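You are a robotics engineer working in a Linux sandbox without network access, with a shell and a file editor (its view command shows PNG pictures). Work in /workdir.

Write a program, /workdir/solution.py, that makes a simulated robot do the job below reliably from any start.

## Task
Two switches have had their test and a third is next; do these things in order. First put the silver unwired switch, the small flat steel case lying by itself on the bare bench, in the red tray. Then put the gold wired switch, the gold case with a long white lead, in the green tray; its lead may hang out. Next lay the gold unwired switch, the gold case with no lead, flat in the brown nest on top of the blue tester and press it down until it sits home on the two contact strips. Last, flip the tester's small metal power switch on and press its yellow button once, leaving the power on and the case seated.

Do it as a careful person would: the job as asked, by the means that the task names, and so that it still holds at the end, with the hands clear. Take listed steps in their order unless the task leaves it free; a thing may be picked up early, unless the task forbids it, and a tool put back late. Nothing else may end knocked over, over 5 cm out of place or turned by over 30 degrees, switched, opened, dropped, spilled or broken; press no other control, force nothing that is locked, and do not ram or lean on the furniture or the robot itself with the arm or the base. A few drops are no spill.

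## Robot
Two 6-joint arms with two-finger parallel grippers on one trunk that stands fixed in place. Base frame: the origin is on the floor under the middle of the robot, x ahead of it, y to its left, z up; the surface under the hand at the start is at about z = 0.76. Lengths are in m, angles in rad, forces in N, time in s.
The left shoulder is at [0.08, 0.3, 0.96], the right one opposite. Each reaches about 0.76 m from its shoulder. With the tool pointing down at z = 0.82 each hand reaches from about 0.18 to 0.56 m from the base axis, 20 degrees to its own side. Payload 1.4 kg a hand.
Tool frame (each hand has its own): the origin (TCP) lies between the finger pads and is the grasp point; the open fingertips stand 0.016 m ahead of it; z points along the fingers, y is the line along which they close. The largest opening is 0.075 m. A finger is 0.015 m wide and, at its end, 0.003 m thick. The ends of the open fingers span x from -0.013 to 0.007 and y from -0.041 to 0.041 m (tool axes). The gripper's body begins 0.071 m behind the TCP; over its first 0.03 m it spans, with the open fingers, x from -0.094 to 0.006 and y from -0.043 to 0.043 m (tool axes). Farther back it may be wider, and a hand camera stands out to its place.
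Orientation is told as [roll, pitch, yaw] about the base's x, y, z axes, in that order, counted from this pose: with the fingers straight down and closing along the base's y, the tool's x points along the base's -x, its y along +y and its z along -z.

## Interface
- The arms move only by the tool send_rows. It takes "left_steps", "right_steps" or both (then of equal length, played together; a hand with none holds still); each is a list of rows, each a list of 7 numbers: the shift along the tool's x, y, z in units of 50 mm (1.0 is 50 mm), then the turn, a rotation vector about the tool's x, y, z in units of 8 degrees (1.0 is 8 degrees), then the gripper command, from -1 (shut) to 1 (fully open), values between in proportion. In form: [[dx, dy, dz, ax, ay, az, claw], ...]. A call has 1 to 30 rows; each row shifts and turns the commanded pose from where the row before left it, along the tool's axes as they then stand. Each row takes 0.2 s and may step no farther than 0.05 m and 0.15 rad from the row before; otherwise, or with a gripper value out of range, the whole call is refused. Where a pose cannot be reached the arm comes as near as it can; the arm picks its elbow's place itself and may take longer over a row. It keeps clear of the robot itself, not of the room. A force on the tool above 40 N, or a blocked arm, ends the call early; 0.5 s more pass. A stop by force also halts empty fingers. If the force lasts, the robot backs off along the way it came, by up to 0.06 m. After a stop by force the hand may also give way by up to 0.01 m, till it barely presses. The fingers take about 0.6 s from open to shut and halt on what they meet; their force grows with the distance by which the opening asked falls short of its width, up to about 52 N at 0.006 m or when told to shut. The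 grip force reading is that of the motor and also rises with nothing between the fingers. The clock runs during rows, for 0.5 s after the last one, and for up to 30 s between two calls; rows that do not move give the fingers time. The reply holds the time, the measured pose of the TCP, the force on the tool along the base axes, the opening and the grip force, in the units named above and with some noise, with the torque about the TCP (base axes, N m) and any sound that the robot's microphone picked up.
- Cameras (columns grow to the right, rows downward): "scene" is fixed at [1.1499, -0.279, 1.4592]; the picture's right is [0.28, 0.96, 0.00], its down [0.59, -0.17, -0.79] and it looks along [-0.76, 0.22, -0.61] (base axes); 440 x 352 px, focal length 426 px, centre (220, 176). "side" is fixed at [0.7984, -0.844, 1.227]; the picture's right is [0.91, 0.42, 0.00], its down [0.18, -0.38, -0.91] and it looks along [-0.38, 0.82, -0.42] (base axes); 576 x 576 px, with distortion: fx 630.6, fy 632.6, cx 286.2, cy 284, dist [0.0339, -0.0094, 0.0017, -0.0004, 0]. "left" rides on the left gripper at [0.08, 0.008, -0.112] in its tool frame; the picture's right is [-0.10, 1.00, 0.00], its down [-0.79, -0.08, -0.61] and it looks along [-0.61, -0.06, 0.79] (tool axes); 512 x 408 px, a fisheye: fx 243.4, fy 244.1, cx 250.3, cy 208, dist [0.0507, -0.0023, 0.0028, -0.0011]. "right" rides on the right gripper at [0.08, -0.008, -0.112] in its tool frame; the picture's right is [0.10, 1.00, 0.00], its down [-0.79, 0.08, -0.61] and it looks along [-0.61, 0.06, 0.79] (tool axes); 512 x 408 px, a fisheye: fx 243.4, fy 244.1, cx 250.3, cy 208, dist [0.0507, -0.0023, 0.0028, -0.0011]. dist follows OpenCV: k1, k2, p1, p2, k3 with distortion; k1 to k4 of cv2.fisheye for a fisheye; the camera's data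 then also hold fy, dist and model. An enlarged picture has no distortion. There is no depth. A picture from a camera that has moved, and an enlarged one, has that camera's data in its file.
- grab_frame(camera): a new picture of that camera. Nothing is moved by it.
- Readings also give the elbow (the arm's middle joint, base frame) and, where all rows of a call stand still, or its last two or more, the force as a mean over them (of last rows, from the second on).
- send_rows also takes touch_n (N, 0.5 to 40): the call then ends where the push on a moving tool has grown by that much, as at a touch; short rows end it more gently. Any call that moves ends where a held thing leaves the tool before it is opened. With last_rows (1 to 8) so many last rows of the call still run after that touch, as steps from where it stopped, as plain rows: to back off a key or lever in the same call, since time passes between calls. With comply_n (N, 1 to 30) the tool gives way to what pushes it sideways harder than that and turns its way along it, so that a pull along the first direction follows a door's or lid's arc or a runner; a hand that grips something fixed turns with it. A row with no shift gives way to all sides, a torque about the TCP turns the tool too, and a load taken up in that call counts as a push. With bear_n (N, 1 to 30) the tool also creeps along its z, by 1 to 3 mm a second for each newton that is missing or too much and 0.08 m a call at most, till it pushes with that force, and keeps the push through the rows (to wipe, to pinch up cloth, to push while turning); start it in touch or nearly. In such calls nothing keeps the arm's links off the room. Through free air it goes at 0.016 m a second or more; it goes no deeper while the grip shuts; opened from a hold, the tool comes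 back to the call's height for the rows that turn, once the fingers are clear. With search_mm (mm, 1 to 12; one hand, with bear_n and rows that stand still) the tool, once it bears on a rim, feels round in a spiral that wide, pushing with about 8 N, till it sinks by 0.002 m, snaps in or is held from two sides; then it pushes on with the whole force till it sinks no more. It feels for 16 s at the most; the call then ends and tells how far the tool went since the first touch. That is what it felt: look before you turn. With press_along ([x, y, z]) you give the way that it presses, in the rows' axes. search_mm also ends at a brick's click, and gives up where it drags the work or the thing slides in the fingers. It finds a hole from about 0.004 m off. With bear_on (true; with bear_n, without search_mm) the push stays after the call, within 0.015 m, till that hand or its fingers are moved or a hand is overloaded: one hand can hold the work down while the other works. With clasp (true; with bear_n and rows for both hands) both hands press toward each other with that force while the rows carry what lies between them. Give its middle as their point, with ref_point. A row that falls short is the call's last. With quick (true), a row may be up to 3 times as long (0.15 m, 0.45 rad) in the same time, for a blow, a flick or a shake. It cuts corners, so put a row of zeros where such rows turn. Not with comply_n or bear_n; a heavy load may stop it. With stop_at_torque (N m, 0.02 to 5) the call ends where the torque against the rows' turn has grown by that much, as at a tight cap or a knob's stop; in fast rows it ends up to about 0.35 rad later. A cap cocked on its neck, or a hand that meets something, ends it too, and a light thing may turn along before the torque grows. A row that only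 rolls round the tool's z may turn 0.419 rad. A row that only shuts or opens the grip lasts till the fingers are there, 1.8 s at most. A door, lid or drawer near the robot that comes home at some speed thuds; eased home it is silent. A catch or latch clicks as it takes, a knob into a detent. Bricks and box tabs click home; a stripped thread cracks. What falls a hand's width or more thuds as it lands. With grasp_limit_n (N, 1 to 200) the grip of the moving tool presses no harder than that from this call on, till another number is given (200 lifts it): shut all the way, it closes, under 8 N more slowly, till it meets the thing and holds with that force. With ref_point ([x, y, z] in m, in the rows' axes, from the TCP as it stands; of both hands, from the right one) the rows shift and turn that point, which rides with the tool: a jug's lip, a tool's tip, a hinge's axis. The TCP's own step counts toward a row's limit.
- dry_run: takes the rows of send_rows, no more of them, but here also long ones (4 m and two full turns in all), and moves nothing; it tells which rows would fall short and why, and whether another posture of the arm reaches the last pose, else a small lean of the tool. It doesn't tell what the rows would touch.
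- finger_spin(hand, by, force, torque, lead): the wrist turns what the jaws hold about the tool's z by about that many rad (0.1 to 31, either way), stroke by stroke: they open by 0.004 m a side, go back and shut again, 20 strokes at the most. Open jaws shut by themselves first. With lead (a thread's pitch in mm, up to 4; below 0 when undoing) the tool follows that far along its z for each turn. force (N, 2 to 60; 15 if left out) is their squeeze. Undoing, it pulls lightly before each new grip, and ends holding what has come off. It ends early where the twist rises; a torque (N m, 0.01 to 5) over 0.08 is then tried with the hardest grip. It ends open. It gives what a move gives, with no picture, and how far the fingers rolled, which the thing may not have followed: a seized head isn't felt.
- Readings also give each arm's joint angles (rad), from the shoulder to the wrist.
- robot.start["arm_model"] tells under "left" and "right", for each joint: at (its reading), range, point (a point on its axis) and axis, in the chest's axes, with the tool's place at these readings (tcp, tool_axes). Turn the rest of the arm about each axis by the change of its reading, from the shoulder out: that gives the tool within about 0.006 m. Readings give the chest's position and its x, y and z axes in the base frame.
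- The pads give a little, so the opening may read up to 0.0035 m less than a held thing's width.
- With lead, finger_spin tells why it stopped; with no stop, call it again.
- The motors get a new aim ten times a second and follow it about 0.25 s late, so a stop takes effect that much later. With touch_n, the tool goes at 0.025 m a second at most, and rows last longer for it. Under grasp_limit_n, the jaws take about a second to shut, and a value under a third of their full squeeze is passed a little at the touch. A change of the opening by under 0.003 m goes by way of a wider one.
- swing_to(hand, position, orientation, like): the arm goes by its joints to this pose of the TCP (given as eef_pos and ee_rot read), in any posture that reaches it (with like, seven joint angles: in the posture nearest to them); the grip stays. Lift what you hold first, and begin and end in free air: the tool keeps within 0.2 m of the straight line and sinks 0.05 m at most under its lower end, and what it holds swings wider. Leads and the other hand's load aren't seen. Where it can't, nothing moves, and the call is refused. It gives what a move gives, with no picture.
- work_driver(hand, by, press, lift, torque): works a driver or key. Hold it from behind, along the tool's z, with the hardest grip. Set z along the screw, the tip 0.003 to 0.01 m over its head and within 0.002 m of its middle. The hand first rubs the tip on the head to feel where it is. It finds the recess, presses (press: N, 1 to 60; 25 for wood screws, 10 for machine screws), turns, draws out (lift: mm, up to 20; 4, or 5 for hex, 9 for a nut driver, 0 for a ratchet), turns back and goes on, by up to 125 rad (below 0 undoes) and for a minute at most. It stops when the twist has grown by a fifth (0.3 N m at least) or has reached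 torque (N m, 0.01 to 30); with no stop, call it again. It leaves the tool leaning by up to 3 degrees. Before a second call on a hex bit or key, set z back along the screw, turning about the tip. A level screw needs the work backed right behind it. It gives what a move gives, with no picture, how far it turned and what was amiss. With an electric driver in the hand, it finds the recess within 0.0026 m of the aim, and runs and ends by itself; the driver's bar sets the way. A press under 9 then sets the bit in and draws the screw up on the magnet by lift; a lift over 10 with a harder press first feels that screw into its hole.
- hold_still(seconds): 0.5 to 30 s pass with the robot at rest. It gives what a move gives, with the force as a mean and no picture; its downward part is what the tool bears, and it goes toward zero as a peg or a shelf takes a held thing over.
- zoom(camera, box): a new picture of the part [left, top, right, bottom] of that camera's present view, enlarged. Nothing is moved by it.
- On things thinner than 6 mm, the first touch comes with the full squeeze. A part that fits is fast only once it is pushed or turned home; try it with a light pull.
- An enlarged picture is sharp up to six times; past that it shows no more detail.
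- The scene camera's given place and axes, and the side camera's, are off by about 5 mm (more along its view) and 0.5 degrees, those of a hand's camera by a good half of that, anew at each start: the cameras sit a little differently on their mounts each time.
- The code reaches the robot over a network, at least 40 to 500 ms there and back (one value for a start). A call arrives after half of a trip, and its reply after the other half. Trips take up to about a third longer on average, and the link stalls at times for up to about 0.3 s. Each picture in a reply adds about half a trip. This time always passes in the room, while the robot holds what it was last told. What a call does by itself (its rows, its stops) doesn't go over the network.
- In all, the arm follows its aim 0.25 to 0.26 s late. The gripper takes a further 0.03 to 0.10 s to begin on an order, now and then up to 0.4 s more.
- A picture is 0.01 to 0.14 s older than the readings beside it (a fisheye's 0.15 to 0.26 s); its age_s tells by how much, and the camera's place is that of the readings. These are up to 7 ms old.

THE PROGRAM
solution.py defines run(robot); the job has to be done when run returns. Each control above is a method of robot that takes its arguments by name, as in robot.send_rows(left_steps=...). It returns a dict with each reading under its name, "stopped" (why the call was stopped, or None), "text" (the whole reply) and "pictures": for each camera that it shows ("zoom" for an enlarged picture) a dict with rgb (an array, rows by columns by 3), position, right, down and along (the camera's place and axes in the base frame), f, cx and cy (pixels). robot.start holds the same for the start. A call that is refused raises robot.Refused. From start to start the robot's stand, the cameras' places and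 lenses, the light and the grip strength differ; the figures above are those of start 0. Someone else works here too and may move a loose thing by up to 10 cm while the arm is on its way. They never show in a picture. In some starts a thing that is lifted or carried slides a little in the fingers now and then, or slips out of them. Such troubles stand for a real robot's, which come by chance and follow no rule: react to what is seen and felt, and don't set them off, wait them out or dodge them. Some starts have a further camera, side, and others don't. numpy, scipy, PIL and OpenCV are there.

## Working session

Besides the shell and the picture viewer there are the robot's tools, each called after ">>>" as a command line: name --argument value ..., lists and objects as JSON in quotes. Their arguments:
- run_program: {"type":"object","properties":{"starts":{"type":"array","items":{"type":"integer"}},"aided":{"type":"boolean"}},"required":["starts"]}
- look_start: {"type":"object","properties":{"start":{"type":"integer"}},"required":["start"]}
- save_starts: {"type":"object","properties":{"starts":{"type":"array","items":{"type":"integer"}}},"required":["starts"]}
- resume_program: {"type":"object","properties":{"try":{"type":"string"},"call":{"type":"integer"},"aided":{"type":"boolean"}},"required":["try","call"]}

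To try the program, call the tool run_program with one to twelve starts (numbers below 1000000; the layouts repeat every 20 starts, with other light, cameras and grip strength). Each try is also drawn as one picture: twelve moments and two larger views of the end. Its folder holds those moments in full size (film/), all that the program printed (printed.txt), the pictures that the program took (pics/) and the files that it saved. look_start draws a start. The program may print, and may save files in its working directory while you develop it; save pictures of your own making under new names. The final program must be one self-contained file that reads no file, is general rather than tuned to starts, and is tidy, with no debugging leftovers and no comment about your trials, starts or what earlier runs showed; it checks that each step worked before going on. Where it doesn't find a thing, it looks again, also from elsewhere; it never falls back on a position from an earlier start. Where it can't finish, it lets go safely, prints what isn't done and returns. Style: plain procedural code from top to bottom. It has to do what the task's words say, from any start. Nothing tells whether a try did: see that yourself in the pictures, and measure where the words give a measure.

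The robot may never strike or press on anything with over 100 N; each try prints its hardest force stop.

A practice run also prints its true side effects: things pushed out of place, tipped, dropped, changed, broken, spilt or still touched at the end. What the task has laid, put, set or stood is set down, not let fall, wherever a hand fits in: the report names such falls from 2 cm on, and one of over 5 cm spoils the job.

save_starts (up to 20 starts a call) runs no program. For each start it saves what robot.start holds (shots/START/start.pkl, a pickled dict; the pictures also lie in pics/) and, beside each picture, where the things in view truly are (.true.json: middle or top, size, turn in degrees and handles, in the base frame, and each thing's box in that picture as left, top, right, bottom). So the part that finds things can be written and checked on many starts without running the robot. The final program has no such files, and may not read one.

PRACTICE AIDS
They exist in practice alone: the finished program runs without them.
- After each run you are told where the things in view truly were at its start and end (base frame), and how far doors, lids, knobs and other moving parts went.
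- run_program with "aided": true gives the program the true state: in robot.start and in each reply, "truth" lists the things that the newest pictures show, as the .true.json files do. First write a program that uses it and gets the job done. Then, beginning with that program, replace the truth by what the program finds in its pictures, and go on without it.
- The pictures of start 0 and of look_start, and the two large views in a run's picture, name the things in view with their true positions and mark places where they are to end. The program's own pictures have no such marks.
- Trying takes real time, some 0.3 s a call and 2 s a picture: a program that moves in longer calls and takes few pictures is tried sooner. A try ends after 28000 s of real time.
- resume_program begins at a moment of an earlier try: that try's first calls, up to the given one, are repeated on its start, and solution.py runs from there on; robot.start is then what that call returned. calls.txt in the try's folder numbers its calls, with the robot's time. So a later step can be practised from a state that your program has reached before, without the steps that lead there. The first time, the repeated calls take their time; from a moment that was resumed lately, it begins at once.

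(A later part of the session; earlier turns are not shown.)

>>> run_program --starts '[36,37,38,39,1043,2208,30517,71124,408766,912345]'

```text
start 36: the program ran to its end; ended at 354 s after 241 calls; force stops 0; side effects: none; picture: runs/024_start36/film.png
truly, at the start (base frame, m): unwired switch middle [0.55, -0.13, 0.764], turned -90.0 degrees; red parts tray top [0.43, -0.05, 0.763], turned -90.0 degrees; wired switch middle [0.57, -0.24, 0.764], turned -90.0 degrees; green parts tray top [0.43, -0.3, 0.763], turned -90.0 degrees; unwired switch middle [0.51, 0.33, 0.764], turned -90.0 degrees; tester nest top [0.65, 0.332, 0.83], turned -90.0 degrees; tester power switch middle [0.643, 0.207, 0.839], turned to -18.0 degrees (shut -18.0, open 18.0); test button middle [0.647, 0.26, 0.827], slid to -0.0 (shut 0.0, open 0.004); parts tray middle [0.43, -0.3, 0.78], turned -90.0 degrees; parts tray middle [0.43, -0.05, 0.78], turned -90.0 degrees; cooling fan switch middle [0.66, -0.086, 0.852], turned to -18.0 degrees (shut -18.0, open 18.0); switch lead middle [0.699, -0.141, 0.812]; wired switch middle [0.464, 0.649, 0.843], turned -47.0 degrees; heat dial middle [0.664, -0.031, 0.845], turned to 0.0 degrees (shut 0.0, open 180.0); switch bunch middle [0.623, 0.63, 0.789], turned -90.0 degrees; switch bunch middle [0.686, 0.582, 0.805], turned -90.0 degrees
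truly, at the end (base frame, m): unwired switch middle [0.43, -0.051, 0.768], turned -87.0 degrees; red parts tray top [0.431, -0.051, 0.763], turned -90.0 degrees; wired switch middle [0.419, -0.304, 0.77], turned -95.0 degrees; green parts tray top [0.434, -0.3, 0.763], turned -90.0 degrees; unwired switch middle [0.652, 0.331, 0.834], turned -89.0 degrees; tester nest top [0.65, 0.332, 0.83], turned -90.0 degrees; tester power switch middle [0.651, 0.207, 0.839], turned to 18.0 degrees (shut -18.0, open 18.0); test button middle [0.647, 0.26, 0.827], slid to -0.0 (shut 0.0, open 0.004); parts tray middle [0.434, -0.3, 0.78], turned -90.0 degrees; switch lead middle [0.557, -0.214, 0.822]; parts tray middle [0.431, -0.051, 0.78], turned -90.0 degrees; cooling fan switch middle [0.66, -0.086, 0.852], turned to -18.0 degrees (shut -18.0, open 18.0); wired switch middle [0.464, 0.649, 0.843], turned -47.0 degrees; heat dial middle [0.664, -0.031, 0.845], turned to 0.0 degrees (shut 0.0, open 180.0); switch bunch middle [0.623, 0.63, 0.789], turned -90.0 degrees; switch bunch middle [0.686, 0.582, 0.805], turned -90.0 degrees
truly, parts that move: tester power switch turns from -18 (shut) to 18 (open) degrees: -18 at the start, -18 to 18 on the way, 18 at the end; test button slides from 0 (shut) to 4 (open) mm: -0 at the start, -0 to 4 on the way, -0 at the end; cooling fan switch turns from -18 (shut) to 18 (open) degrees: -18 at the start, -18 to -18 on the way, -18 at the end; heat dial turns from 0 (shut) to 180 (open) degrees: 0 at the start, 0 to 0 on the way, 0 at the end

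start 37: the program ran to its end; ended at 327 s after 238 calls; force stops 0; side effects: none; picture: runs/024_start37/film.png
truly, at the start (base frame, m): unwired switch middle [0.55, -0.18, 0.764], turned -90.0 degrees; red parts tray top [0.43, -0.1, 0.763], turned -90.0 degrees; wired switch middle [0.57, -0.29, 0.764], turned -90.0 degrees; green parts tray top [0.43, -0.35, 0.763], turned -90.0 degrees; unwired switch middle [0.51, 0.28, 0.764], turned -90.0 degrees; tester nest top [0.65, 0.282, 0.83], turned -90.0 degrees; tester power switch middle [0.643, 0.157, 0.839], turned to -18.0 degrees (shut -18.0, open 18.0); test button middle [0.647, 0.21, 0.827], slid to -0.0 (shut 0.0, open 0.004); parts tray middle [0.43, -0.35, 0.78], turned -90.0 degrees; parts tray middle [0.43, -0.1, 0.78], turned -90.0 degrees; wired switch middle [0.464, 0.599, 0.843], turned -47.0 degrees; cooling fan switch middle [0.66, -0.136, 0.852], turned to -18.0 degrees (shut -18.0, open 18.0); switch lead middle [0.699, -0.191, 0.812]; heat dial middle [0.664, -0.081, 0.845], turned to 0.0 degrees (shut 0.0, open 180.0); steel case middle [0.417, 0.631, 0.764], turned -110.0 degrees; switch bunch middle [0.623, 0.58, 0.789], turned -90.0 degrees
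truly, at the end (base frame, m): unwired switch middle [0.429, -0.099, 0.768], turned -92.0 degrees; red parts tray top [0.431, -0.1, 0.763], turned -90.0 degrees; wired switch middle [0.425, -0.353, 0.771], turned -99.0 degrees; green parts tray top [0.435, -0.356, 0.763], turned -90.0 degrees; unwired switch middle [0.649, 0.282, 0.834], turned -89.0 degrees; tester nest top [0.65, 0.282, 0.83], turned -90.0 degrees; tester power switch middle [0.651, 0.157, 0.839], turned to 18.0 degrees (shut -18.0, open 18.0); test button middle [0.647, 0.21, 0.827], slid to -0.0 (shut 0.0, open 0.004); parts tray middle [0.435, -0.356, 0.78], turned -90.0 degrees; switch lead middle [0.561, -0.265, 0.822]; parts tray middle [0.431, -0.1, 0.78], turned -90.0 degrees; cooling fan switch middle [0.66, -0.136, 0.852], turned to -18.0 degrees (shut -18.0, open 18.0); wired switch middle [0.464, 0.599, 0.843], turned -47.0 degrees; heat dial middle [0.664, -0.081, 0.845], turned to 0.0 degrees (shut 0.0, open 180.0); switch bunch middle [0.623, 0.58, 0.789], turned -90.0 degrees; switch bunch middle [0.686, 0.532, 0.805], turned -90.0 degrees
truly, parts that move: tester power switch turns from -18 (shut) to 18 (open) degrees: -18 at the start, -18 to 18 on the way, 18 at the end; test button slides from 0 (shut) to 4 (open) mm: -0 at the start, -0 to 4 on the way, -0 at the end; cooling fan switch turns from -18 (shut) to 18 (open) degrees: -18 at the start, -18 to -18 on the way, -18 at the end; heat dial turns from 0 (shut) to 180 (open) degrees: 0 at the start, 0 to 0 on the way, 0 at the end

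start 38: the program ran to its end; ended at 330 s after 240 calls; force stops 0; side effects: none; picture: runs/024_start38/film.png
truly, at the start (base frame, m): unwired switch middle [0.55, -0.23, 0.764], turned -90.0 degrees; red parts tray top [0.43, -0.15, 0.763], turned -90.0 degrees; wired switch middle [0.57, -0.34, 0.764], turned -90.0 degrees; green parts tray top [0.43, -0.4, 0.763], turned -90.0 degrees; unwired switch middle [0.51, 0.23, 0.764], turned -90.0 degrees; tester nest top [0.65, 0.232, 0.83], turned -90.0 degrees; tester power switch middle [0.643, 0.107, 0.839], turned to -18.0 degrees (shut -18.0, open 18.0); test button middle [0.647, 0.16, 0.827], slid to -0.0 (shut 0.0, open 0.004); parts tray middle [0.43, -0.4, 0.78], turned -90.0 degrees; parts tray middle [0.43, -0.15, 0.78], turned -90.0 degrees; wired switch middle [0.464, 0.549, 0.843], turned -47.0 degrees; cooling fan switch middle [0.66, -0.186, 0.852], turned to -18.0 degrees (shut -18.0, open 18.0); steel case middle [0.417, 0.581, 0.764], turned -110.0 degrees; switch lead middle [0.699, -0.241, 0.812]; heat dial middle [0.664, -0.131, 0.845], turned to 0.0 degrees (shut 0.0, open 180.0); wired switch middle [0.477, 0.6, 0.805], turned -159.0 degrees
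truly, at the end (base frame, m): unwired switch middle [0.43, -0.146, 0.768], turned -89.0 degrees; red parts tray top [0.433, -0.149, 0.763], turned -90.0 degrees; wired switch middle [0.417, -0.403, 0.77], turned -95.0 degrees; green parts tray top [0.432, -0.4, 0.763], turned -90.0 degrees; unwired switch middle [0.653, 0.233, 0.834], turned -90.0 degrees; tester nest top [0.65, 0.232, 0.83], turned -90.0 degrees; tester power switch middle [0.651, 0.107, 0.839], turned to 18.0 degrees (shut -18.0, open 18.0); test button middle [0.647, 0.16, 0.827], slid to -0.0 (shut 0.0, open 0.004); switch lead middle [0.555, -0.314, 0.822]; parts tray middle [0.432, -0.4, 0.78], turned -90.0 degrees; parts tray middle [0.433, -0.149, 0.78], turned -90.0 degrees; wired switch middle [0.464, 0.549, 0.843], turned -47.0 degrees; cooling fan switch middle [0.66, -0.186, 0.852], turned to -18.0 degrees (shut -18.0, open 18.0); heat dial middle [0.664, -0.131, 0.845], turned to 0.0 degrees (shut 0.0, open 180.0); wired switch middle [0.477, 0.6, 0.805], turned -159.0 degrees; switch bunch middle [0.623, 0.53, 0.789], turned -90.0 degrees
truly, parts that move: tester power switch turns from -18 (shut) to 18 (open) degrees: -18 at the start, -18 to 18 on the way, 18 at the end; test button slides from 0 (shut) to 4 (open) mm: -0 at the start, -0 to 4 on the way, -0 at the end; cooling fan switch turns from -18 (shut) to 18 (open) degrees: -18 at the start, -18 to -18 on the way, -18 at the end; heat dial turns from 0 (shut) to 180 (open) degrees: 0 at the start, 0 to 0 on the way, 0 at the end

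start 39: the program ran to its end; ended at 322 s after 245 calls; force stops 0; side effects: none; picture: runs/024_start39/film.png
truly, at the start (base frame, m): unwired switch middle [0.55, -0.13, 0.764], turned -90.0 degrees; red parts tray top [0.43, -0.05, 0.763], turned -90.0 degrees; wired switch middle [0.57, -0.24, 0.764], turned -90.0 degrees; green parts tray top [0.43, -0.3, 0.763], turned -90.0 degrees; unwired switch middle [0.51, 0.33, 0.764], turned -90.0 degrees; tester nest top [0.65, 0.332, 0.83], turned -90.0 degrees; tester power switch middle [0.643, 0.207, 0.839], turned to -18.0 degrees (shut -18.0, open 18.0); test button middle [0.647, 0.26, 0.827], slid to -0.0 (shut 0.0, open 0.004); parts tray middle [0.43, -0.3, 0.78], turned -90.0 degrees; parts tray middle [0.43, -0.05, 0.78], turned -90.0 degrees; cooling fan switch middle [0.66, -0.086, 0.852], turned to -18.0 degrees (shut -18.0, open 18.0); switch lead middle [0.699, -0.141, 0.812]; wired switch middle [0.464, 0.649, 0.843], turned -47.0 degrees; heat dial middle [0.664, -0.031, 0.845], turned to 0.0 degrees (shut 0.0, open 180.0); switch bunch middle [0.623, 0.63, 0.789], turned -90.0 degrees; switch bunch middle [0.686, 0.582, 0.805], turned -90.0 degrees
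truly, at the end (base frame, m): unwired switch middle [0.43, -0.05, 0.768], turned -88.0 degrees; red parts tray top [0.432, -0.054, 0.763], turned -90.0 degrees; wired switch middle [0.415, -0.304, 0.77], turned -96.0 degrees; green parts tray top [0.434, -0.3, 0.763], turned -90.0 degrees; unwired switch middle [0.653, 0.332, 0.834], turned -90.0 degrees; tester nest top [0.65, 0.332, 0.83], turned -90.0 degrees; tester power switch middle [0.651, 0.207, 0.839], turned to 18.0 degrees (shut -18.0, open 18.0); test button middle [0.647, 0.26, 0.827], slid to -0.0 (shut 0.0, open 0.004); parts tray middle [0.434, -0.3, 0.78], turned -90.0 degrees; switch lead middle [0.554, -0.216, 0.82]; parts tray middle [0.432, -0.054, 0.78], turned -90.0 degrees; cooling fan switch middle [0.66, -0.086, 0.852], turned to -18.0 degrees (shut -18.0, open 18.0); wired switch middle [0.464, 0.649, 0.843], turned -47.0 degrees; heat dial middle [0.664, -0.031, 0.845], turned to 0.0 degrees (shut 0.0, open 180.0); switch bunch middle [0.623, 0.63, 0.789], turned -90.0 degrees; switch bunch middle [0.686, 0.582, 0.805], turned -90.0 degrees
truly, parts that move: tester power switch turns from -18 (shut) to 18 (open) degrees: -18 at the start, -18 to 18 on the way, 18 at the end; test button slides from 0 (shut) to 4 (open) mm: -0 at the start, -0 to 4 on the way, -0 at the end; cooling fan switch turns from -18 (shut) to 18 (open) degrees: -18 at the start, -18 to -18 on the way, -18 at the end; heat dial turns from 0 (shut) to 180 (open) degrees: 0 at the start, 0 to 0 on the way, 0 at the end

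start 1043: the program ran to its end; ended at 348 s after 234 calls; force stops 0; side effects: none; picture: runs/024_start1043/film.png
truly, at the start (base frame, m): unwired switch middle [0.55, -0.23, 0.764], turned -90.0 degrees; red parts tray top [0.43, -0.15, 0.763], turned -90.0 degrees; wired switch middle [0.57, -0.34, 0.764], turned -90.0 degrees; green parts tray top [0.43, -0.4, 0.763], turned -90.0 degrees; unwired switch middle [0.51, 0.23, 0.764], turned -90.0 degrees; tester nest top [0.65, 0.232, 0.83], turned -90.0 degrees; tester power switch middle [0.643, 0.107, 0.839], turned to -18.0 degrees (shut -18.0, open 18.0); test button middle [0.647, 0.16, 0.827], slid to -0.0 (shut 0.0, open 0.004); parts tray middle [0.43, -0.4, 0.78], turned -90.0 degrees; parts tray middle [0.43, -0.15, 0.78], turned -90.0 degrees; wired switch middle [0.464, 0.549, 0.843], turned -47.0 degrees; cooling fan switch middle [0.66, -0.186, 0.852], turned to -18.0 degrees (shut -18.0, open 18.0); steel case middle [0.417, 0.581, 0.764], turned -110.0 degrees; switch lead middle [0.699, -0.241, 0.812]; heat dial middle [0.664, -0.131, 0.845], turned to 0.0 degrees (shut 0.0, open 180.0); wired switch middle [0.477, 0.6, 0.805], turned -159.0 degrees
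truly, at the end (base frame, m): unwired switch middle [0.428, -0.155, 0.768], turned -88.0 degrees; red parts tray top [0.43, -0.157, 0.763], turned -91.0 degrees; wired switch middle [0.409, -0.398, 0.77], turned -92.0 degrees; green parts tray top [0.431, -0.396, 0.763], turned -90.0 degrees; unwired switch middle [0.651, 0.233, 0.834], turned -91.0 degrees; tester nest top [0.65, 0.232, 0.83], turned -90.0 degrees; tester power switch middle [0.651, 0.107, 0.839], turned to 18.0 degrees (shut -18.0, open 18.0); test button middle [0.647, 0.16, 0.827], slid to -0.0 (shut 0.0, open 0.004); switch lead middle [0.552, -0.308, 0.82]; parts tray middle [0.431, -0.396, 0.78], turned -90.0 degrees; parts tray middle [0.43, -0.157, 0.78], turned -91.0 degrees; wired switch middle [0.464, 0.549, 0.843], turned -47.0 degrees; cooling fan switch middle [0.66, -0.186, 0.852], turned to -18.0 degrees (shut -18.0, open 18.0); heat dial middle [0.664, -0.131, 0.845], turned to 0.0 degrees (shut 0.0, open 180.0); switch bunch middle [0.623, 0.53, 0.789], turned -90.0 degrees; white sleeve bunch middle [0.625, 0.558, 0.822], turned -87.0 degrees
truly, parts that move: tester power switch turns from -18 (shut) to 18 (open) degrees: -18 at the start, -18 to 18 on the way, 18 at the end; test button slides from 0 (shut) to 4 (open) mm: -0 at the start, -0 to 4 on the way, -0 at the end; cooling fan switch turns from -18 (shut) to 18 (open) degrees: -18 at the start, -18 to -18 on the way, -18 at the end; heat dial turns from 0 (shut) to 180 (open) degrees: 0 at the start, 0 to 0 on the way, 0 at the end

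start 2208: the program ran to its end; ended at 366 s after 237 calls; force stops 0; side effects: none; picture: runs/024_start2208/film.png
truly, at the start (base frame, m): unwired switch middle [0.55, -0.18, 0.764], turned -90.0 degrees; red parts tray top [0.43, -0.1, 0.763], turned -90.0 degrees; wired switch middle [0.57, -0.29, 0.764], turned -90.0 degrees; green parts tray top [0.43, -0.35, 0.763], turned -90.0 degrees; unwired switch middle [0.51, 0.28, 0.764], turned -90.0 degrees; tester nest top [0.65, 0.282, 0.83], turned -90.0 degrees; tester power switch middle [0.643, 0.157, 0.839], turned to -18.0 degrees (shut -18.0, open 18.0); test button middle [0.647, 0.21, 0.827], slid to -0.0 (shut 0.0, open 0.004); parts tray middle [0.43, -0.35, 0.78], turned -90.0 degrees; parts tray middle [0.43, -0.1, 0.78], turned -90.0 degrees; cooling fan switch middle [0.66, -0.136, 0.852], turned to -18.0 degrees (shut -18.0, open 18.0); wired switch middle [0.464, 0.599, 0.843], turned -47.0 degrees; switch lead middle [0.699, -0.191, 0.812]; heat dial middle [0.664, -0.081, 0.845], turned to 0.0 degrees (shut 0.0, open 180.0); steel case middle [0.417, 0.631, 0.764], turned -110.0 degrees; switch bunch middle [0.623, 0.58, 0.789], turned -90.0 degrees
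truly, at the end (base frame, m): unwired switch middle [0.431, -0.099, 0.768], turned -89.0 degrees; red parts tray top [0.431, -0.103, 0.763], turned -90.0 degrees; wired switch middle [0.421, -0.356, 0.77], turned -94.0 degrees; green parts tray top [0.434, -0.351, 0.763], turned -90.0 degrees; unwired switch middle [0.653, 0.282, 0.834], turned -90.0 degrees; tester nest top [0.65, 0.282, 0.83], turned -90.0 degrees; tester power switch middle [0.651, 0.157, 0.839], turned to 18.0 degrees (shut -18.0, open 18.0); test button middle [0.647, 0.21, 0.827], slid to -0.0 (shut 0.0, open 0.004); parts tray middle [0.434, -0.351, 0.78], turned -90.0 degrees; switch lead middle [0.558, -0.263, 0.821]; parts tray middle [0.431, -0.103, 0.78], turned -90.0 degrees; cooling fan switch middle [0.66, -0.136, 0.852], turned to -18.0 degrees (shut -18.0, open 18.0); wired switch middle [0.464, 0.599, 0.843], turned -47.0 degrees; heat dial middle [0.664, -0.081, 0.845], turned to 0.0 degrees (shut 0.0, open 180.0); switch bunch middle [0.623, 0.58, 0.789], turned -90.0 degrees; switch bunch middle [0.686, 0.532, 0.805], turned -90.0 degrees
truly, parts that move: tester power switch turns from -18 (shut) to 18 (open) degrees: -18 at the start, -18 to 18 on the way, 18 at the end; test button slides from 0 (shut) to 4 (open) mm: -0 at the start, -0 to 4 on the way, -0 at the end; cooling fan switch turns from -18 (shut) to 18 (open) degrees: -18 at the start, -18 to -18 on the way, -18 at the end; heat dial turns from 0 (shut) to 180 (open) degrees: 0 at the start, 0 to 0 on the way, 0 at the end

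start 30517: the program ran to its end; ended at 269 s after 232 calls; force stops 0; side effects: none; picture: runs/024_start30517/film.png
truly, at the start (base frame, m): unwired switch middle [0.55, -0.18, 0.764], turned -90.0 degrees; red parts tray top [0.43, -0.1, 0.763], turned -90.0 degrees; wired switch middle [0.57, -0.29, 0.764], turned -90.0 degrees; green parts tray top [0.43, -0.35, 0.763], turned -90.0 degrees; unwired switch middle [0.51, 0.28, 0.764], turned -90.0 degrees; tester nest top [0.65, 0.282, 0.83], turned -90.0 degrees; tester power switch middle [0.643, 0.157, 0.839], turned to -18.0 degrees (shut -18.0, open 18.0); test button middle [0.647, 0.21, 0.827], slid to -0.0 (shut 0.0, open 0.004); parts tray middle [0.43, -0.35, 0.78], turned -90.0 degrees; parts tray middle [0.43, -0.1, 0.78], turned -90.0 degrees; cooling fan switch middle [0.66, -0.136, 0.852], turned to -18.0 degrees (shut -18.0, open 18.0); wired switch middle [0.464, 0.599, 0.843], turned -47.0 degrees; switch lead middle [0.699, -0.191, 0.812]; heat dial middle [0.664, -0.081, 0.845], turned to 0.0 degrees (shut 0.0, open 180.0); steel case middle [0.417, 0.631, 0.764], turned -110.0 degrees; switch bunch middle [0.623, 0.58, 0.789], turned -90.0 degrees
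truly, at the end (base frame, m): unwired switch middle [0.427, -0.099, 0.768], turned -92.0 degrees; red parts tray top [0.43, -0.1, 0.763], turned -90.0 degrees; wired switch middle [0.423, -0.351, 0.77], turned -97.0 degrees; green parts tray top [0.435, -0.35, 0.763], turned -90.0 degrees; unwired switch middle [0.652, 0.282, 0.834], turned -90.0 degrees; tester nest top [0.65, 0.282, 0.83], turned -90.0 degrees; tester power switch middle [0.651, 0.157, 0.839], turned to 17.9 degrees (shut -18.0, open 18.0); test button middle [0.647, 0.21, 0.827], slid to -0.0 (shut 0.0, open 0.004); parts tray middle [0.435, -0.35, 0.78], turned -90.0 degrees; switch lead middle [0.56, -0.262, 0.822]; parts tray middle [0.43, -0.1, 0.78], turned -90.0 degrees; cooling fan switch middle [0.66, -0.136, 0.852], turned to -18.0 degrees (shut -18.0, open 18.0); heat dial middle [0.664, -0.081, 0.845], turned to 0.0 degrees (shut 0.0, open 180.0); switch bunch middle [0.623, 0.58, 0.789], turned -90.0 degrees; switch bunch middle [0.686, 0.532, 0.805], turned -90.0 degrees; white sleeve bunch middle [0.625, 0.608, 0.822], turned -87.0 degrees
truly, parts that move: tester power switch turns from -18 (shut) to 18 (open) degrees: -18 at the start, -18 to 17.9 on the way, 17.9 at the end; test button slides from 0 (shut) to 4 (open) mm: -0 at the start, -0 to 4 on the way, -0 at the end; cooling fan switch turns from -18 (shut) to 18 (open) degrees: -18 at the start, -18 to -18 on the way, -18 at the end; heat dial turns from 0 (shut) to 180 (open) degrees: 0 at the start, 0 to 0 on the way, 0 at the end

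start 71124: the program ran to its end; ended at 281 s after 237 calls; force stops 0; side effects: none; picture: runs/024_start71124/film.png
truly, at the start (base frame, m): unwired switch middle [0.55, -0.13, 0.764], turned -90.0 degrees; red parts tray top [0.43, -0.05, 0.763], turned -90.0 degrees; wired switch middle [0.57, -0.24, 0.764], turned -90.0 degrees; green parts tray top [0.43, -0.3, 0.763], turned -90.0 degrees; unwired switch middle [0.51, 0.33, 0.764], turned -90.0 degrees; tester nest top [0.65, 0.332, 0.83], turned -90.0 degrees; tester power switch middle [0.643, 0.207, 0.839], turned to -18.0 degrees (shut -18.0, open 18.0); test button middle [0.647, 0.26, 0.827], slid to -0.0 (shut 0.0, open 0.004); parts tray middle [0.43, -0.3, 0.78], turned -90.0 degrees; parts tray middle [0.43, -0.05, 0.78], turned -90.0 degrees; cooling fan switch middle [0.66, -0.086, 0.852], turned to -18.0 degrees (shut -18.0, open 18.0); switch lead middle [0.699, -0.141, 0.812]; wired switch middle [0.464, 0.649, 0.843], turned -47.0 degrees; heat dial middle [0.664, -0.031, 0.845], turned to 0.0 degrees (shut 0.0, open 180.0); switch bunch middle [0.623, 0.63, 0.789], turned -90.0 degrees; switch bunch middle [0.686, 0.582, 0.805], turned -90.0 degrees
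truly, at the end (base frame, m): unwired switch middle [0.424, -0.049, 0.768], turned -91.0 degrees; red parts tray top [0.43, -0.048, 0.763], turned -90.0 degrees; wired switch middle [0.422, -0.302, 0.77], turned -96.0 degrees; green parts tray top [0.436, -0.3, 0.763], turned -90.0 degrees; unwired switch middle [0.653, 0.333, 0.834], turned -90.0 degrees; tester nest top [0.65, 0.332, 0.83], turned -90.0 degrees; tester power switch middle [0.651, 0.207, 0.839], turned to 18.0 degrees (shut -18.0, open 18.0); test button middle [0.647, 0.26, 0.827], slid to -0.0 (shut 0.0, open 0.004); parts tray middle [0.436, -0.3, 0.78], turned -90.0 degrees; switch lead middle [0.559, -0.212, 0.822]; parts tray middle [0.43, -0.048, 0.78], turned -90.0 degrees; cooling fan switch middle [0.66, -0.086, 0.852], turned to -18.0 degrees (shut -18.0, open 18.0); wired switch middle [0.464, 0.649, 0.843], turned -47.0 degrees; heat dial middle [0.664, -0.031, 0.845], turned to 0.0 degrees (shut 0.0, open 180.0); switch bunch middle [0.623, 0.63, 0.789], turned -90.0 degrees; switch bunch middle [0.686, 0.582, 0.805], turned -90.0 degrees
truly, parts that move: tester power switch turns from -18 (shut) to 18 (open) degrees: -18 at the start, -18 to 18 on the way, 18 at the end; test button slides from 0 (shut) to 4 (open) mm: -0 at the start, -0 to 4 on the way, -0 at the end; cooling fan switch turns from -18 (shut) to 18 (open) degrees: -18 at the start, -18 to -18 on the way, -18 at the end; heat dial turns from 0 (shut) to 180 (open) degrees: 0 at the start, 0 to 0 on the way, 0 at the end

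start 408766: the program ran to its end; ended at 318 s after 241 calls; force stops 0; side effects: none; picture: runs/024_start408766/film.png
truly, at the start (base frame, m): unwired switch middle [0.55, -0.23, 0.764], turned -90.0 degrees; red parts tray top [0.43, -0.15, 0.763], turned -90.0 degrees; wired switch middle [0.57, -0.34, 0.764], turned -90.0 degrees; green parts tray top [0.43, -0.4, 0.763], turned -90.0 degrees; unwired switch middle [0.51, 0.23, 0.764], turned -90.0 degrees; tester nest top [0.65, 0.232, 0.83], turned -90.0 degrees; tester power switch middle [0.643, 0.107, 0.839], turned to -18.0 degrees (shut -18.0, open 18.0); test button middle [0.647, 0.16, 0.827], slid to -0.0 (shut 0.0, open 0.004); parts tray middle [0.43, -0.4, 0.78], turned -90.0 degrees; parts tray middle [0.43, -0.15, 0.78], turned -90.0 degrees; wired switch middle [0.464, 0.549, 0.843], turned -47.0 degrees; cooling fan switch middle [0.66, -0.186, 0.852], turned to -18.0 degrees (shut -18.0, open 18.0); steel case middle [0.417, 0.581, 0.764], turned -110.0 degrees; switch lead middle [0.699, -0.241, 0.812]; heat dial middle [0.664, -0.131, 0.845], turned to 0.0 degrees (shut 0.0, open 180.0); wired switch middle [0.477, 0.6, 0.805], turned -159.0 degrees
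truly, at the end (base frame, m): unwired switch middle [0.43, -0.148, 0.768], turned -88.0 degrees; red parts tray top [0.43, -0.15, 0.763], turned -90.0 degrees; wired switch middle [0.42, -0.405, 0.77], turned -95.0 degrees; green parts tray top [0.434, -0.401, 0.763], turned -90.0 degrees; unwired switch middle [0.651, 0.232, 0.834], turned -89.0 degrees; tester nest top [0.65, 0.232, 0.83], turned -90.0 degrees; tester power switch middle [0.651, 0.107, 0.839], turned to 17.9 degrees (shut -18.0, open 18.0); test button middle [0.647, 0.16, 0.827], slid to -0.0 (shut 0.0, open 0.004); switch lead middle [0.558, -0.314, 0.822]; parts tray middle [0.434, -0.401, 0.78], turned -90.0 degrees; parts tray middle [0.43, -0.15, 0.78], turned -90.0 degrees; wired switch middle [0.464, 0.549, 0.843], turned -47.0 degrees; cooling fan switch middle [0.66, -0.186, 0.852], turned to -18.0 degrees (shut -18.0, open 18.0); heat dial middle [0.664, -0.131, 0.845], turned to 0.0 degrees (shut 0.0, open 180.0); wired switch middle [0.477, 0.6, 0.805], turned -159.0 degrees; switch bunch middle [0.623, 0.53, 0.789], turned -90.0 degrees
truly, parts that move: tester power switch turns from -18 (shut) to 18 (open) degrees: -18 at the start, -18 to 17.9 on the way, 17.9 at the end; test button slides from 0 (shut) to 4 (open) mm: -0 at the start, -0 to 4 on the way, -0 at the end; cooling fan switch turns from -18 (shut) to 18 (open) degrees: -18 at the start, -18 to -18 on the way, -18 at the end; heat dial turns from 0 (shut) to 180 (open) degrees: 0 at the start, 0 to 0 on the way, 0 at the end

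start 912345: the program ran to its end; ended at 268 s after 230 calls; force stops 0; side effects: none; picture: runs/024_start912345/film.png
truly, at the start (base frame, m): unwired switch middle [0.55, -0.18, 0.764], turned -90.0 degrees; red parts tray top [0.43, -0.1, 0.763], turned -90.0 degrees; wired switch middle [0.57, -0.29, 0.764], turned -90.0 degrees; green parts tray top [0.43, -0.35, 0.763], turned -90.0 degrees; unwired switch middle [0.51, 0.28, 0.764], turned -90.0 degrees; tester nest top [0.65, 0.282, 0.83], turned -90.0 degrees; tester power switch middle [0.643, 0.157, 0.839], turned to -18.0 degrees (shut -18.0, open 18.0); test button middle [0.647, 0.21, 0.827], slid to -0.0 (shut 0.0, open 0.004); parts tray middle [0.43, -0.35, 0.78], turned -90.0 degrees; parts tray middle [0.43, -0.1, 0.78], turned -90.0 degrees; wired switch middle [0.464, 0.599, 0.843], turned -47.0 degrees; cooling fan switch middle [0.66, -0.136, 0.852], turned to -18.0 degrees (shut -18.0, open 18.0); switch lead middle [0.699, -0.191, 0.812]; heat dial middle [0.664, -0.081, 0.845], turned to 0.0 degrees (shut 0.0, open 180.0); steel case middle [0.417, 0.631, 0.764], turned -110.0 degrees; switch bunch middle [0.623, 0.58, 0.789], turned -90.0 degrees
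truly, at the end (base frame, m): unwired switch middle [0.428, -0.098, 0.768], turned -86.0 degrees; red parts tray top [0.43, -0.101, 0.763], turned -90.0 degrees; wired switch middle [0.423, -0.35, 0.771], turned -94.0 degrees; green parts tray top [0.433, -0.346, 0.763], turned -90.0 degrees; unwired switch middle [0.652, 0.283, 0.834], turned -89.0 degrees; tester nest top [0.65, 0.282, 0.83], turned -90.0 degrees; tester power switch middle [0.651, 0.157, 0.839], turned to 18.0 degrees (shut -18.0, open 18.0); test button middle [0.647, 0.21, 0.827], slid to -0.0 (shut 0.0, open 0.004); parts tray middle [0.433, -0.346, 0.78], turned -90.0 degrees; switch lead middle [0.56, -0.256, 0.823]; parts tray middle [0.43, -0.101, 0.78], turned -90.0 degrees; cooling fan switch middle [0.66, -0.136, 0.852], turned to -18.0 degrees (shut -18.0, open 18.0); wired switch middle [0.464, 0.599, 0.843], turned -47.0 degrees; heat dial middle [0.664, -0.081, 0.845], turned to 0.0 degrees (shut 0.0, open 180.0); switch bunch middle [0.623, 0.58, 0.789], turned -90.0 degrees; switch bunch middle [0.686, 0.532, 0.805], turned -90.0 degrees
truly, parts that move: tester power switch turns from -18 (shut) to 18 (open) degrees: -18 at the start, -18 to 18 on the way, 18 at the end; test button slides from 0 (shut) to 4 (open) mm: -0 at the start, -0 to 4 on the way, -0 at the end; cooling fan switch turns from -18 (shut) to 18 (open) degrees: -18 at the start, -18 to -18 on the way, -18 at the end; heat dial turns from 0 (shut) to 180 (open) degrees: 0 at the start, 0 to 0 on the way, 0 at the end
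```

```bash
cd /workdir; md5sum solution.py final_v1.py runs/024_start36/solution.py; ls runs/024_start36 runs/024_start36/film; ls runs/024_start36/pics | tail -6; tail -n 12 runs/024_start36/calls.txt | cut -c1-220; wc -c runs/024_*/printed.txt | tail -n 1; grep -c -i click runs/024_*/calls.txt
```

```text
ddbbcce1431b7153d03dd6f636be7b44  solution.py
ddbbcce1431b7153d03dd6f636be7b44  final_v1.py
ddbbcce1431b7153d03dd6f636be7b44  runs/024_start36/solution.py
runs/024_start36:
calls.txt
film
film.png
pics
printed.txt
solution.py

runs/024_start36/film:
00_0s.png
01_28s.png
02_44s.png
03_67s.png
04_85s.png
05_112s.png
06_133s.png
07_166s.png
08_196s.png
09_245s.png
10_288s.png
11_354s.png
257_left.json
257_left.png
258_zoom.json
258_zoom.png
262_left.json
262_left.png
230 331.5 s send_rows
231 333.0 s send_rows
232 334.4 s send_rows
233 335.8 s send_rows
234 337.2 s send_rows
235 339.7 s send_rows
236 342.6 s send_rows
237 344.4 s send_rows
238 346.1 s send_rows
239 349.5 s send_rows
240 351.5 s send_rows
241 353.4 s send_rows
0 total
runs/024_start1043/calls.txt:0
runs/024_start2208/calls.txt:0
runs/024_start30517/calls.txt:0
runs/024_start36/calls.txt:0
runs/024_start37/calls.txt:0
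runs/024_start38/calls.txt:0
runs/024_start39/calls.txt:0
runs/024_start408766/calls.txt:0
runs/024_start71124/calls.txt:0
runs/024_start912345/calls.txt:0
```

View /workdir/runs/024_start912345/film.png

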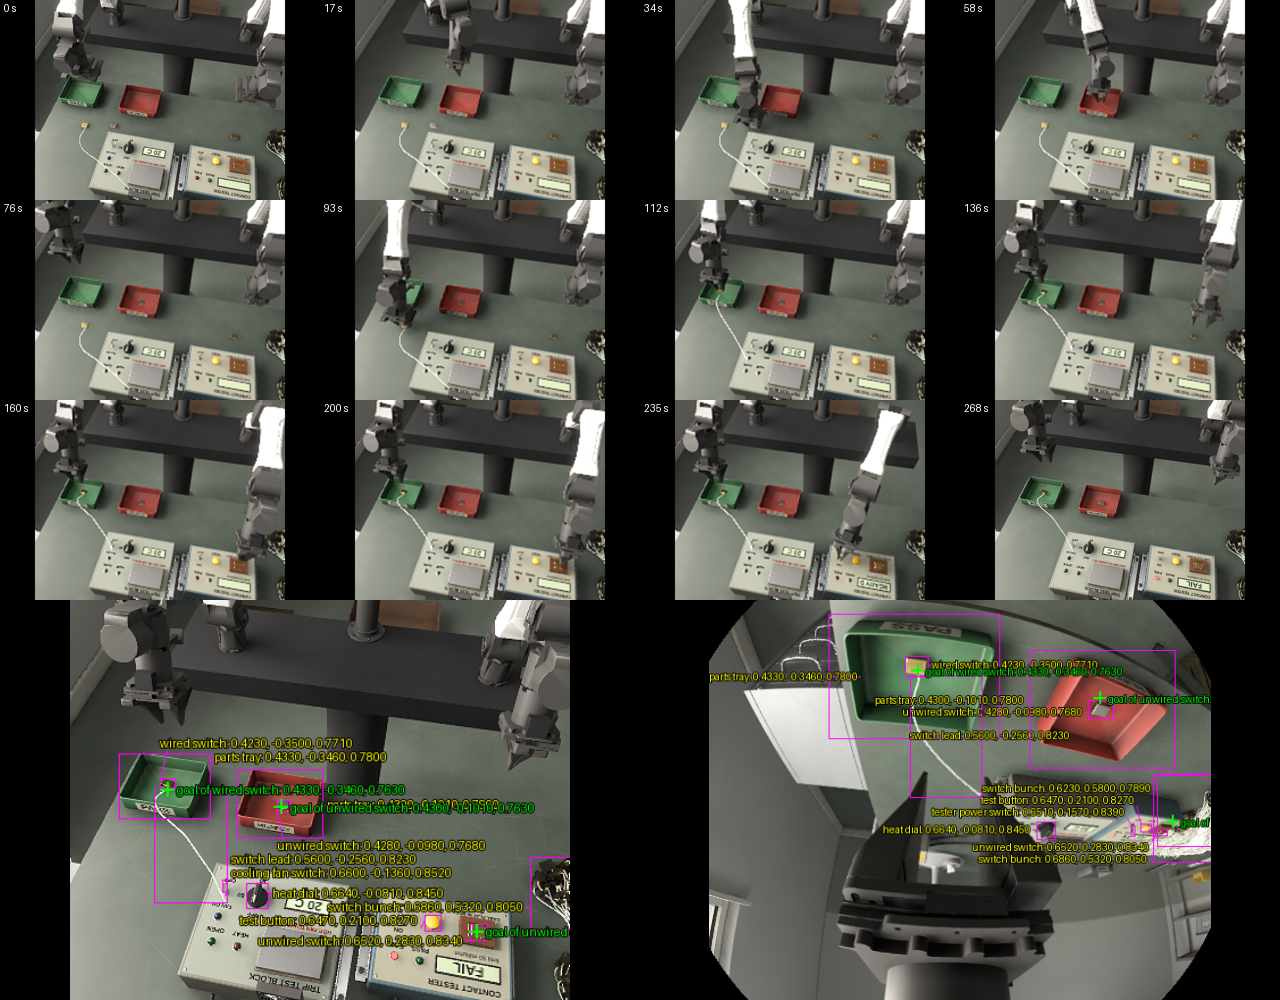

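```bash
cd /workdir && python3 - <<'E'
import glob,cv2,numpy as np
ims=[]
for d in sorted(glob.glob('runs/024_start*')):
    m=cv2.imread(sorted(glob.glob(d+'/film/*.png'))[-1]); m=cv2.resize(m,(440,352))[110:]
    cv2.putText(m,d[14:],(4,16),0,.55,(0,255,255),1); ims.append(m)
ims+=[np.zeros_like(ims[0])]*2
cv2.imwrite('v.png',np.vstack([np.hstack(ims[i:i+3]) for i in range(0,12,3)]))
E
```

```text
(no output)
```

View /workdir/v.png

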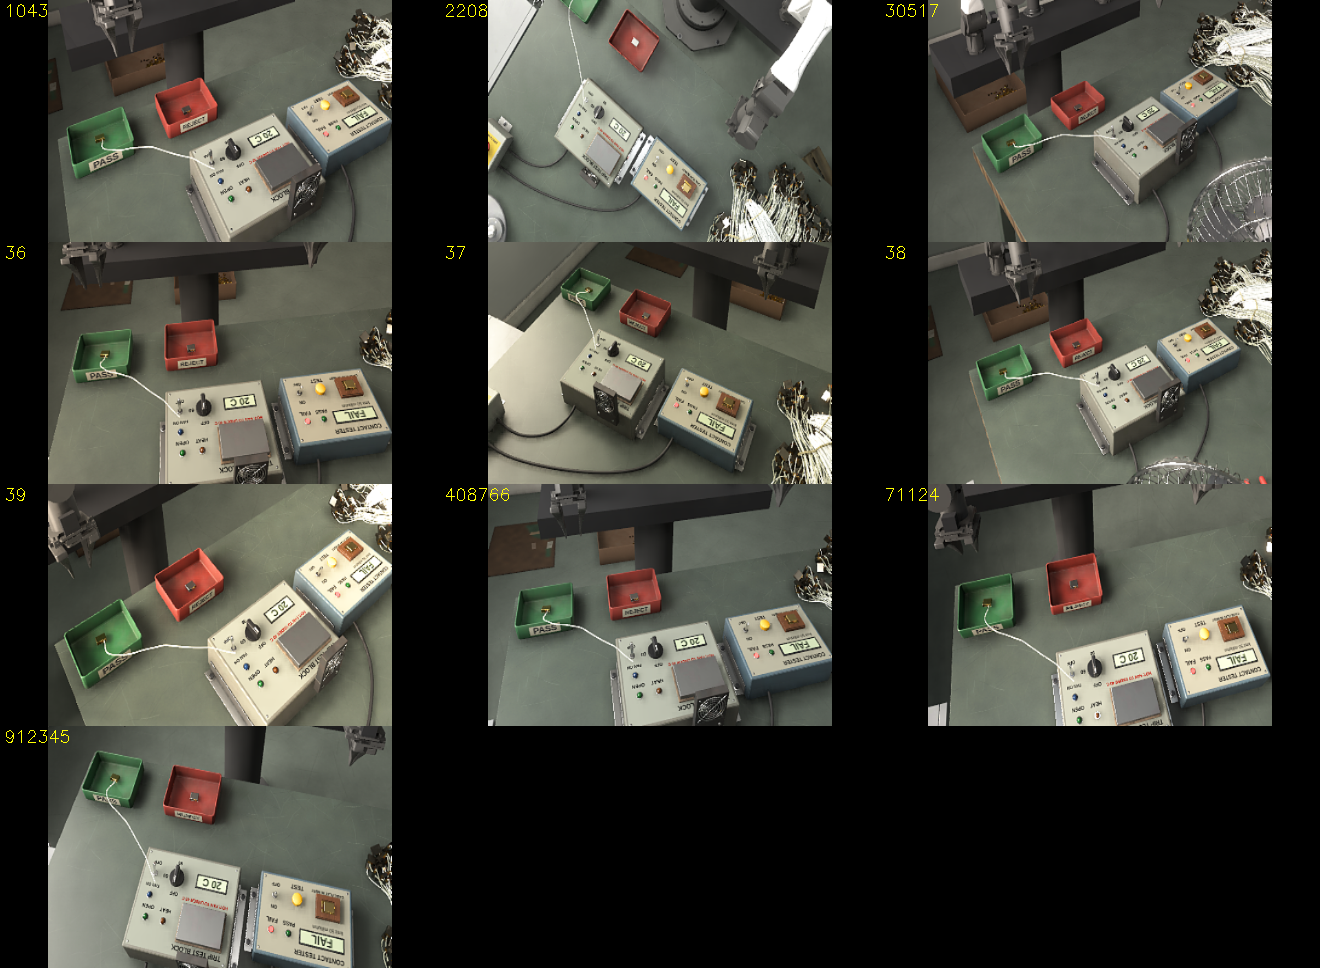

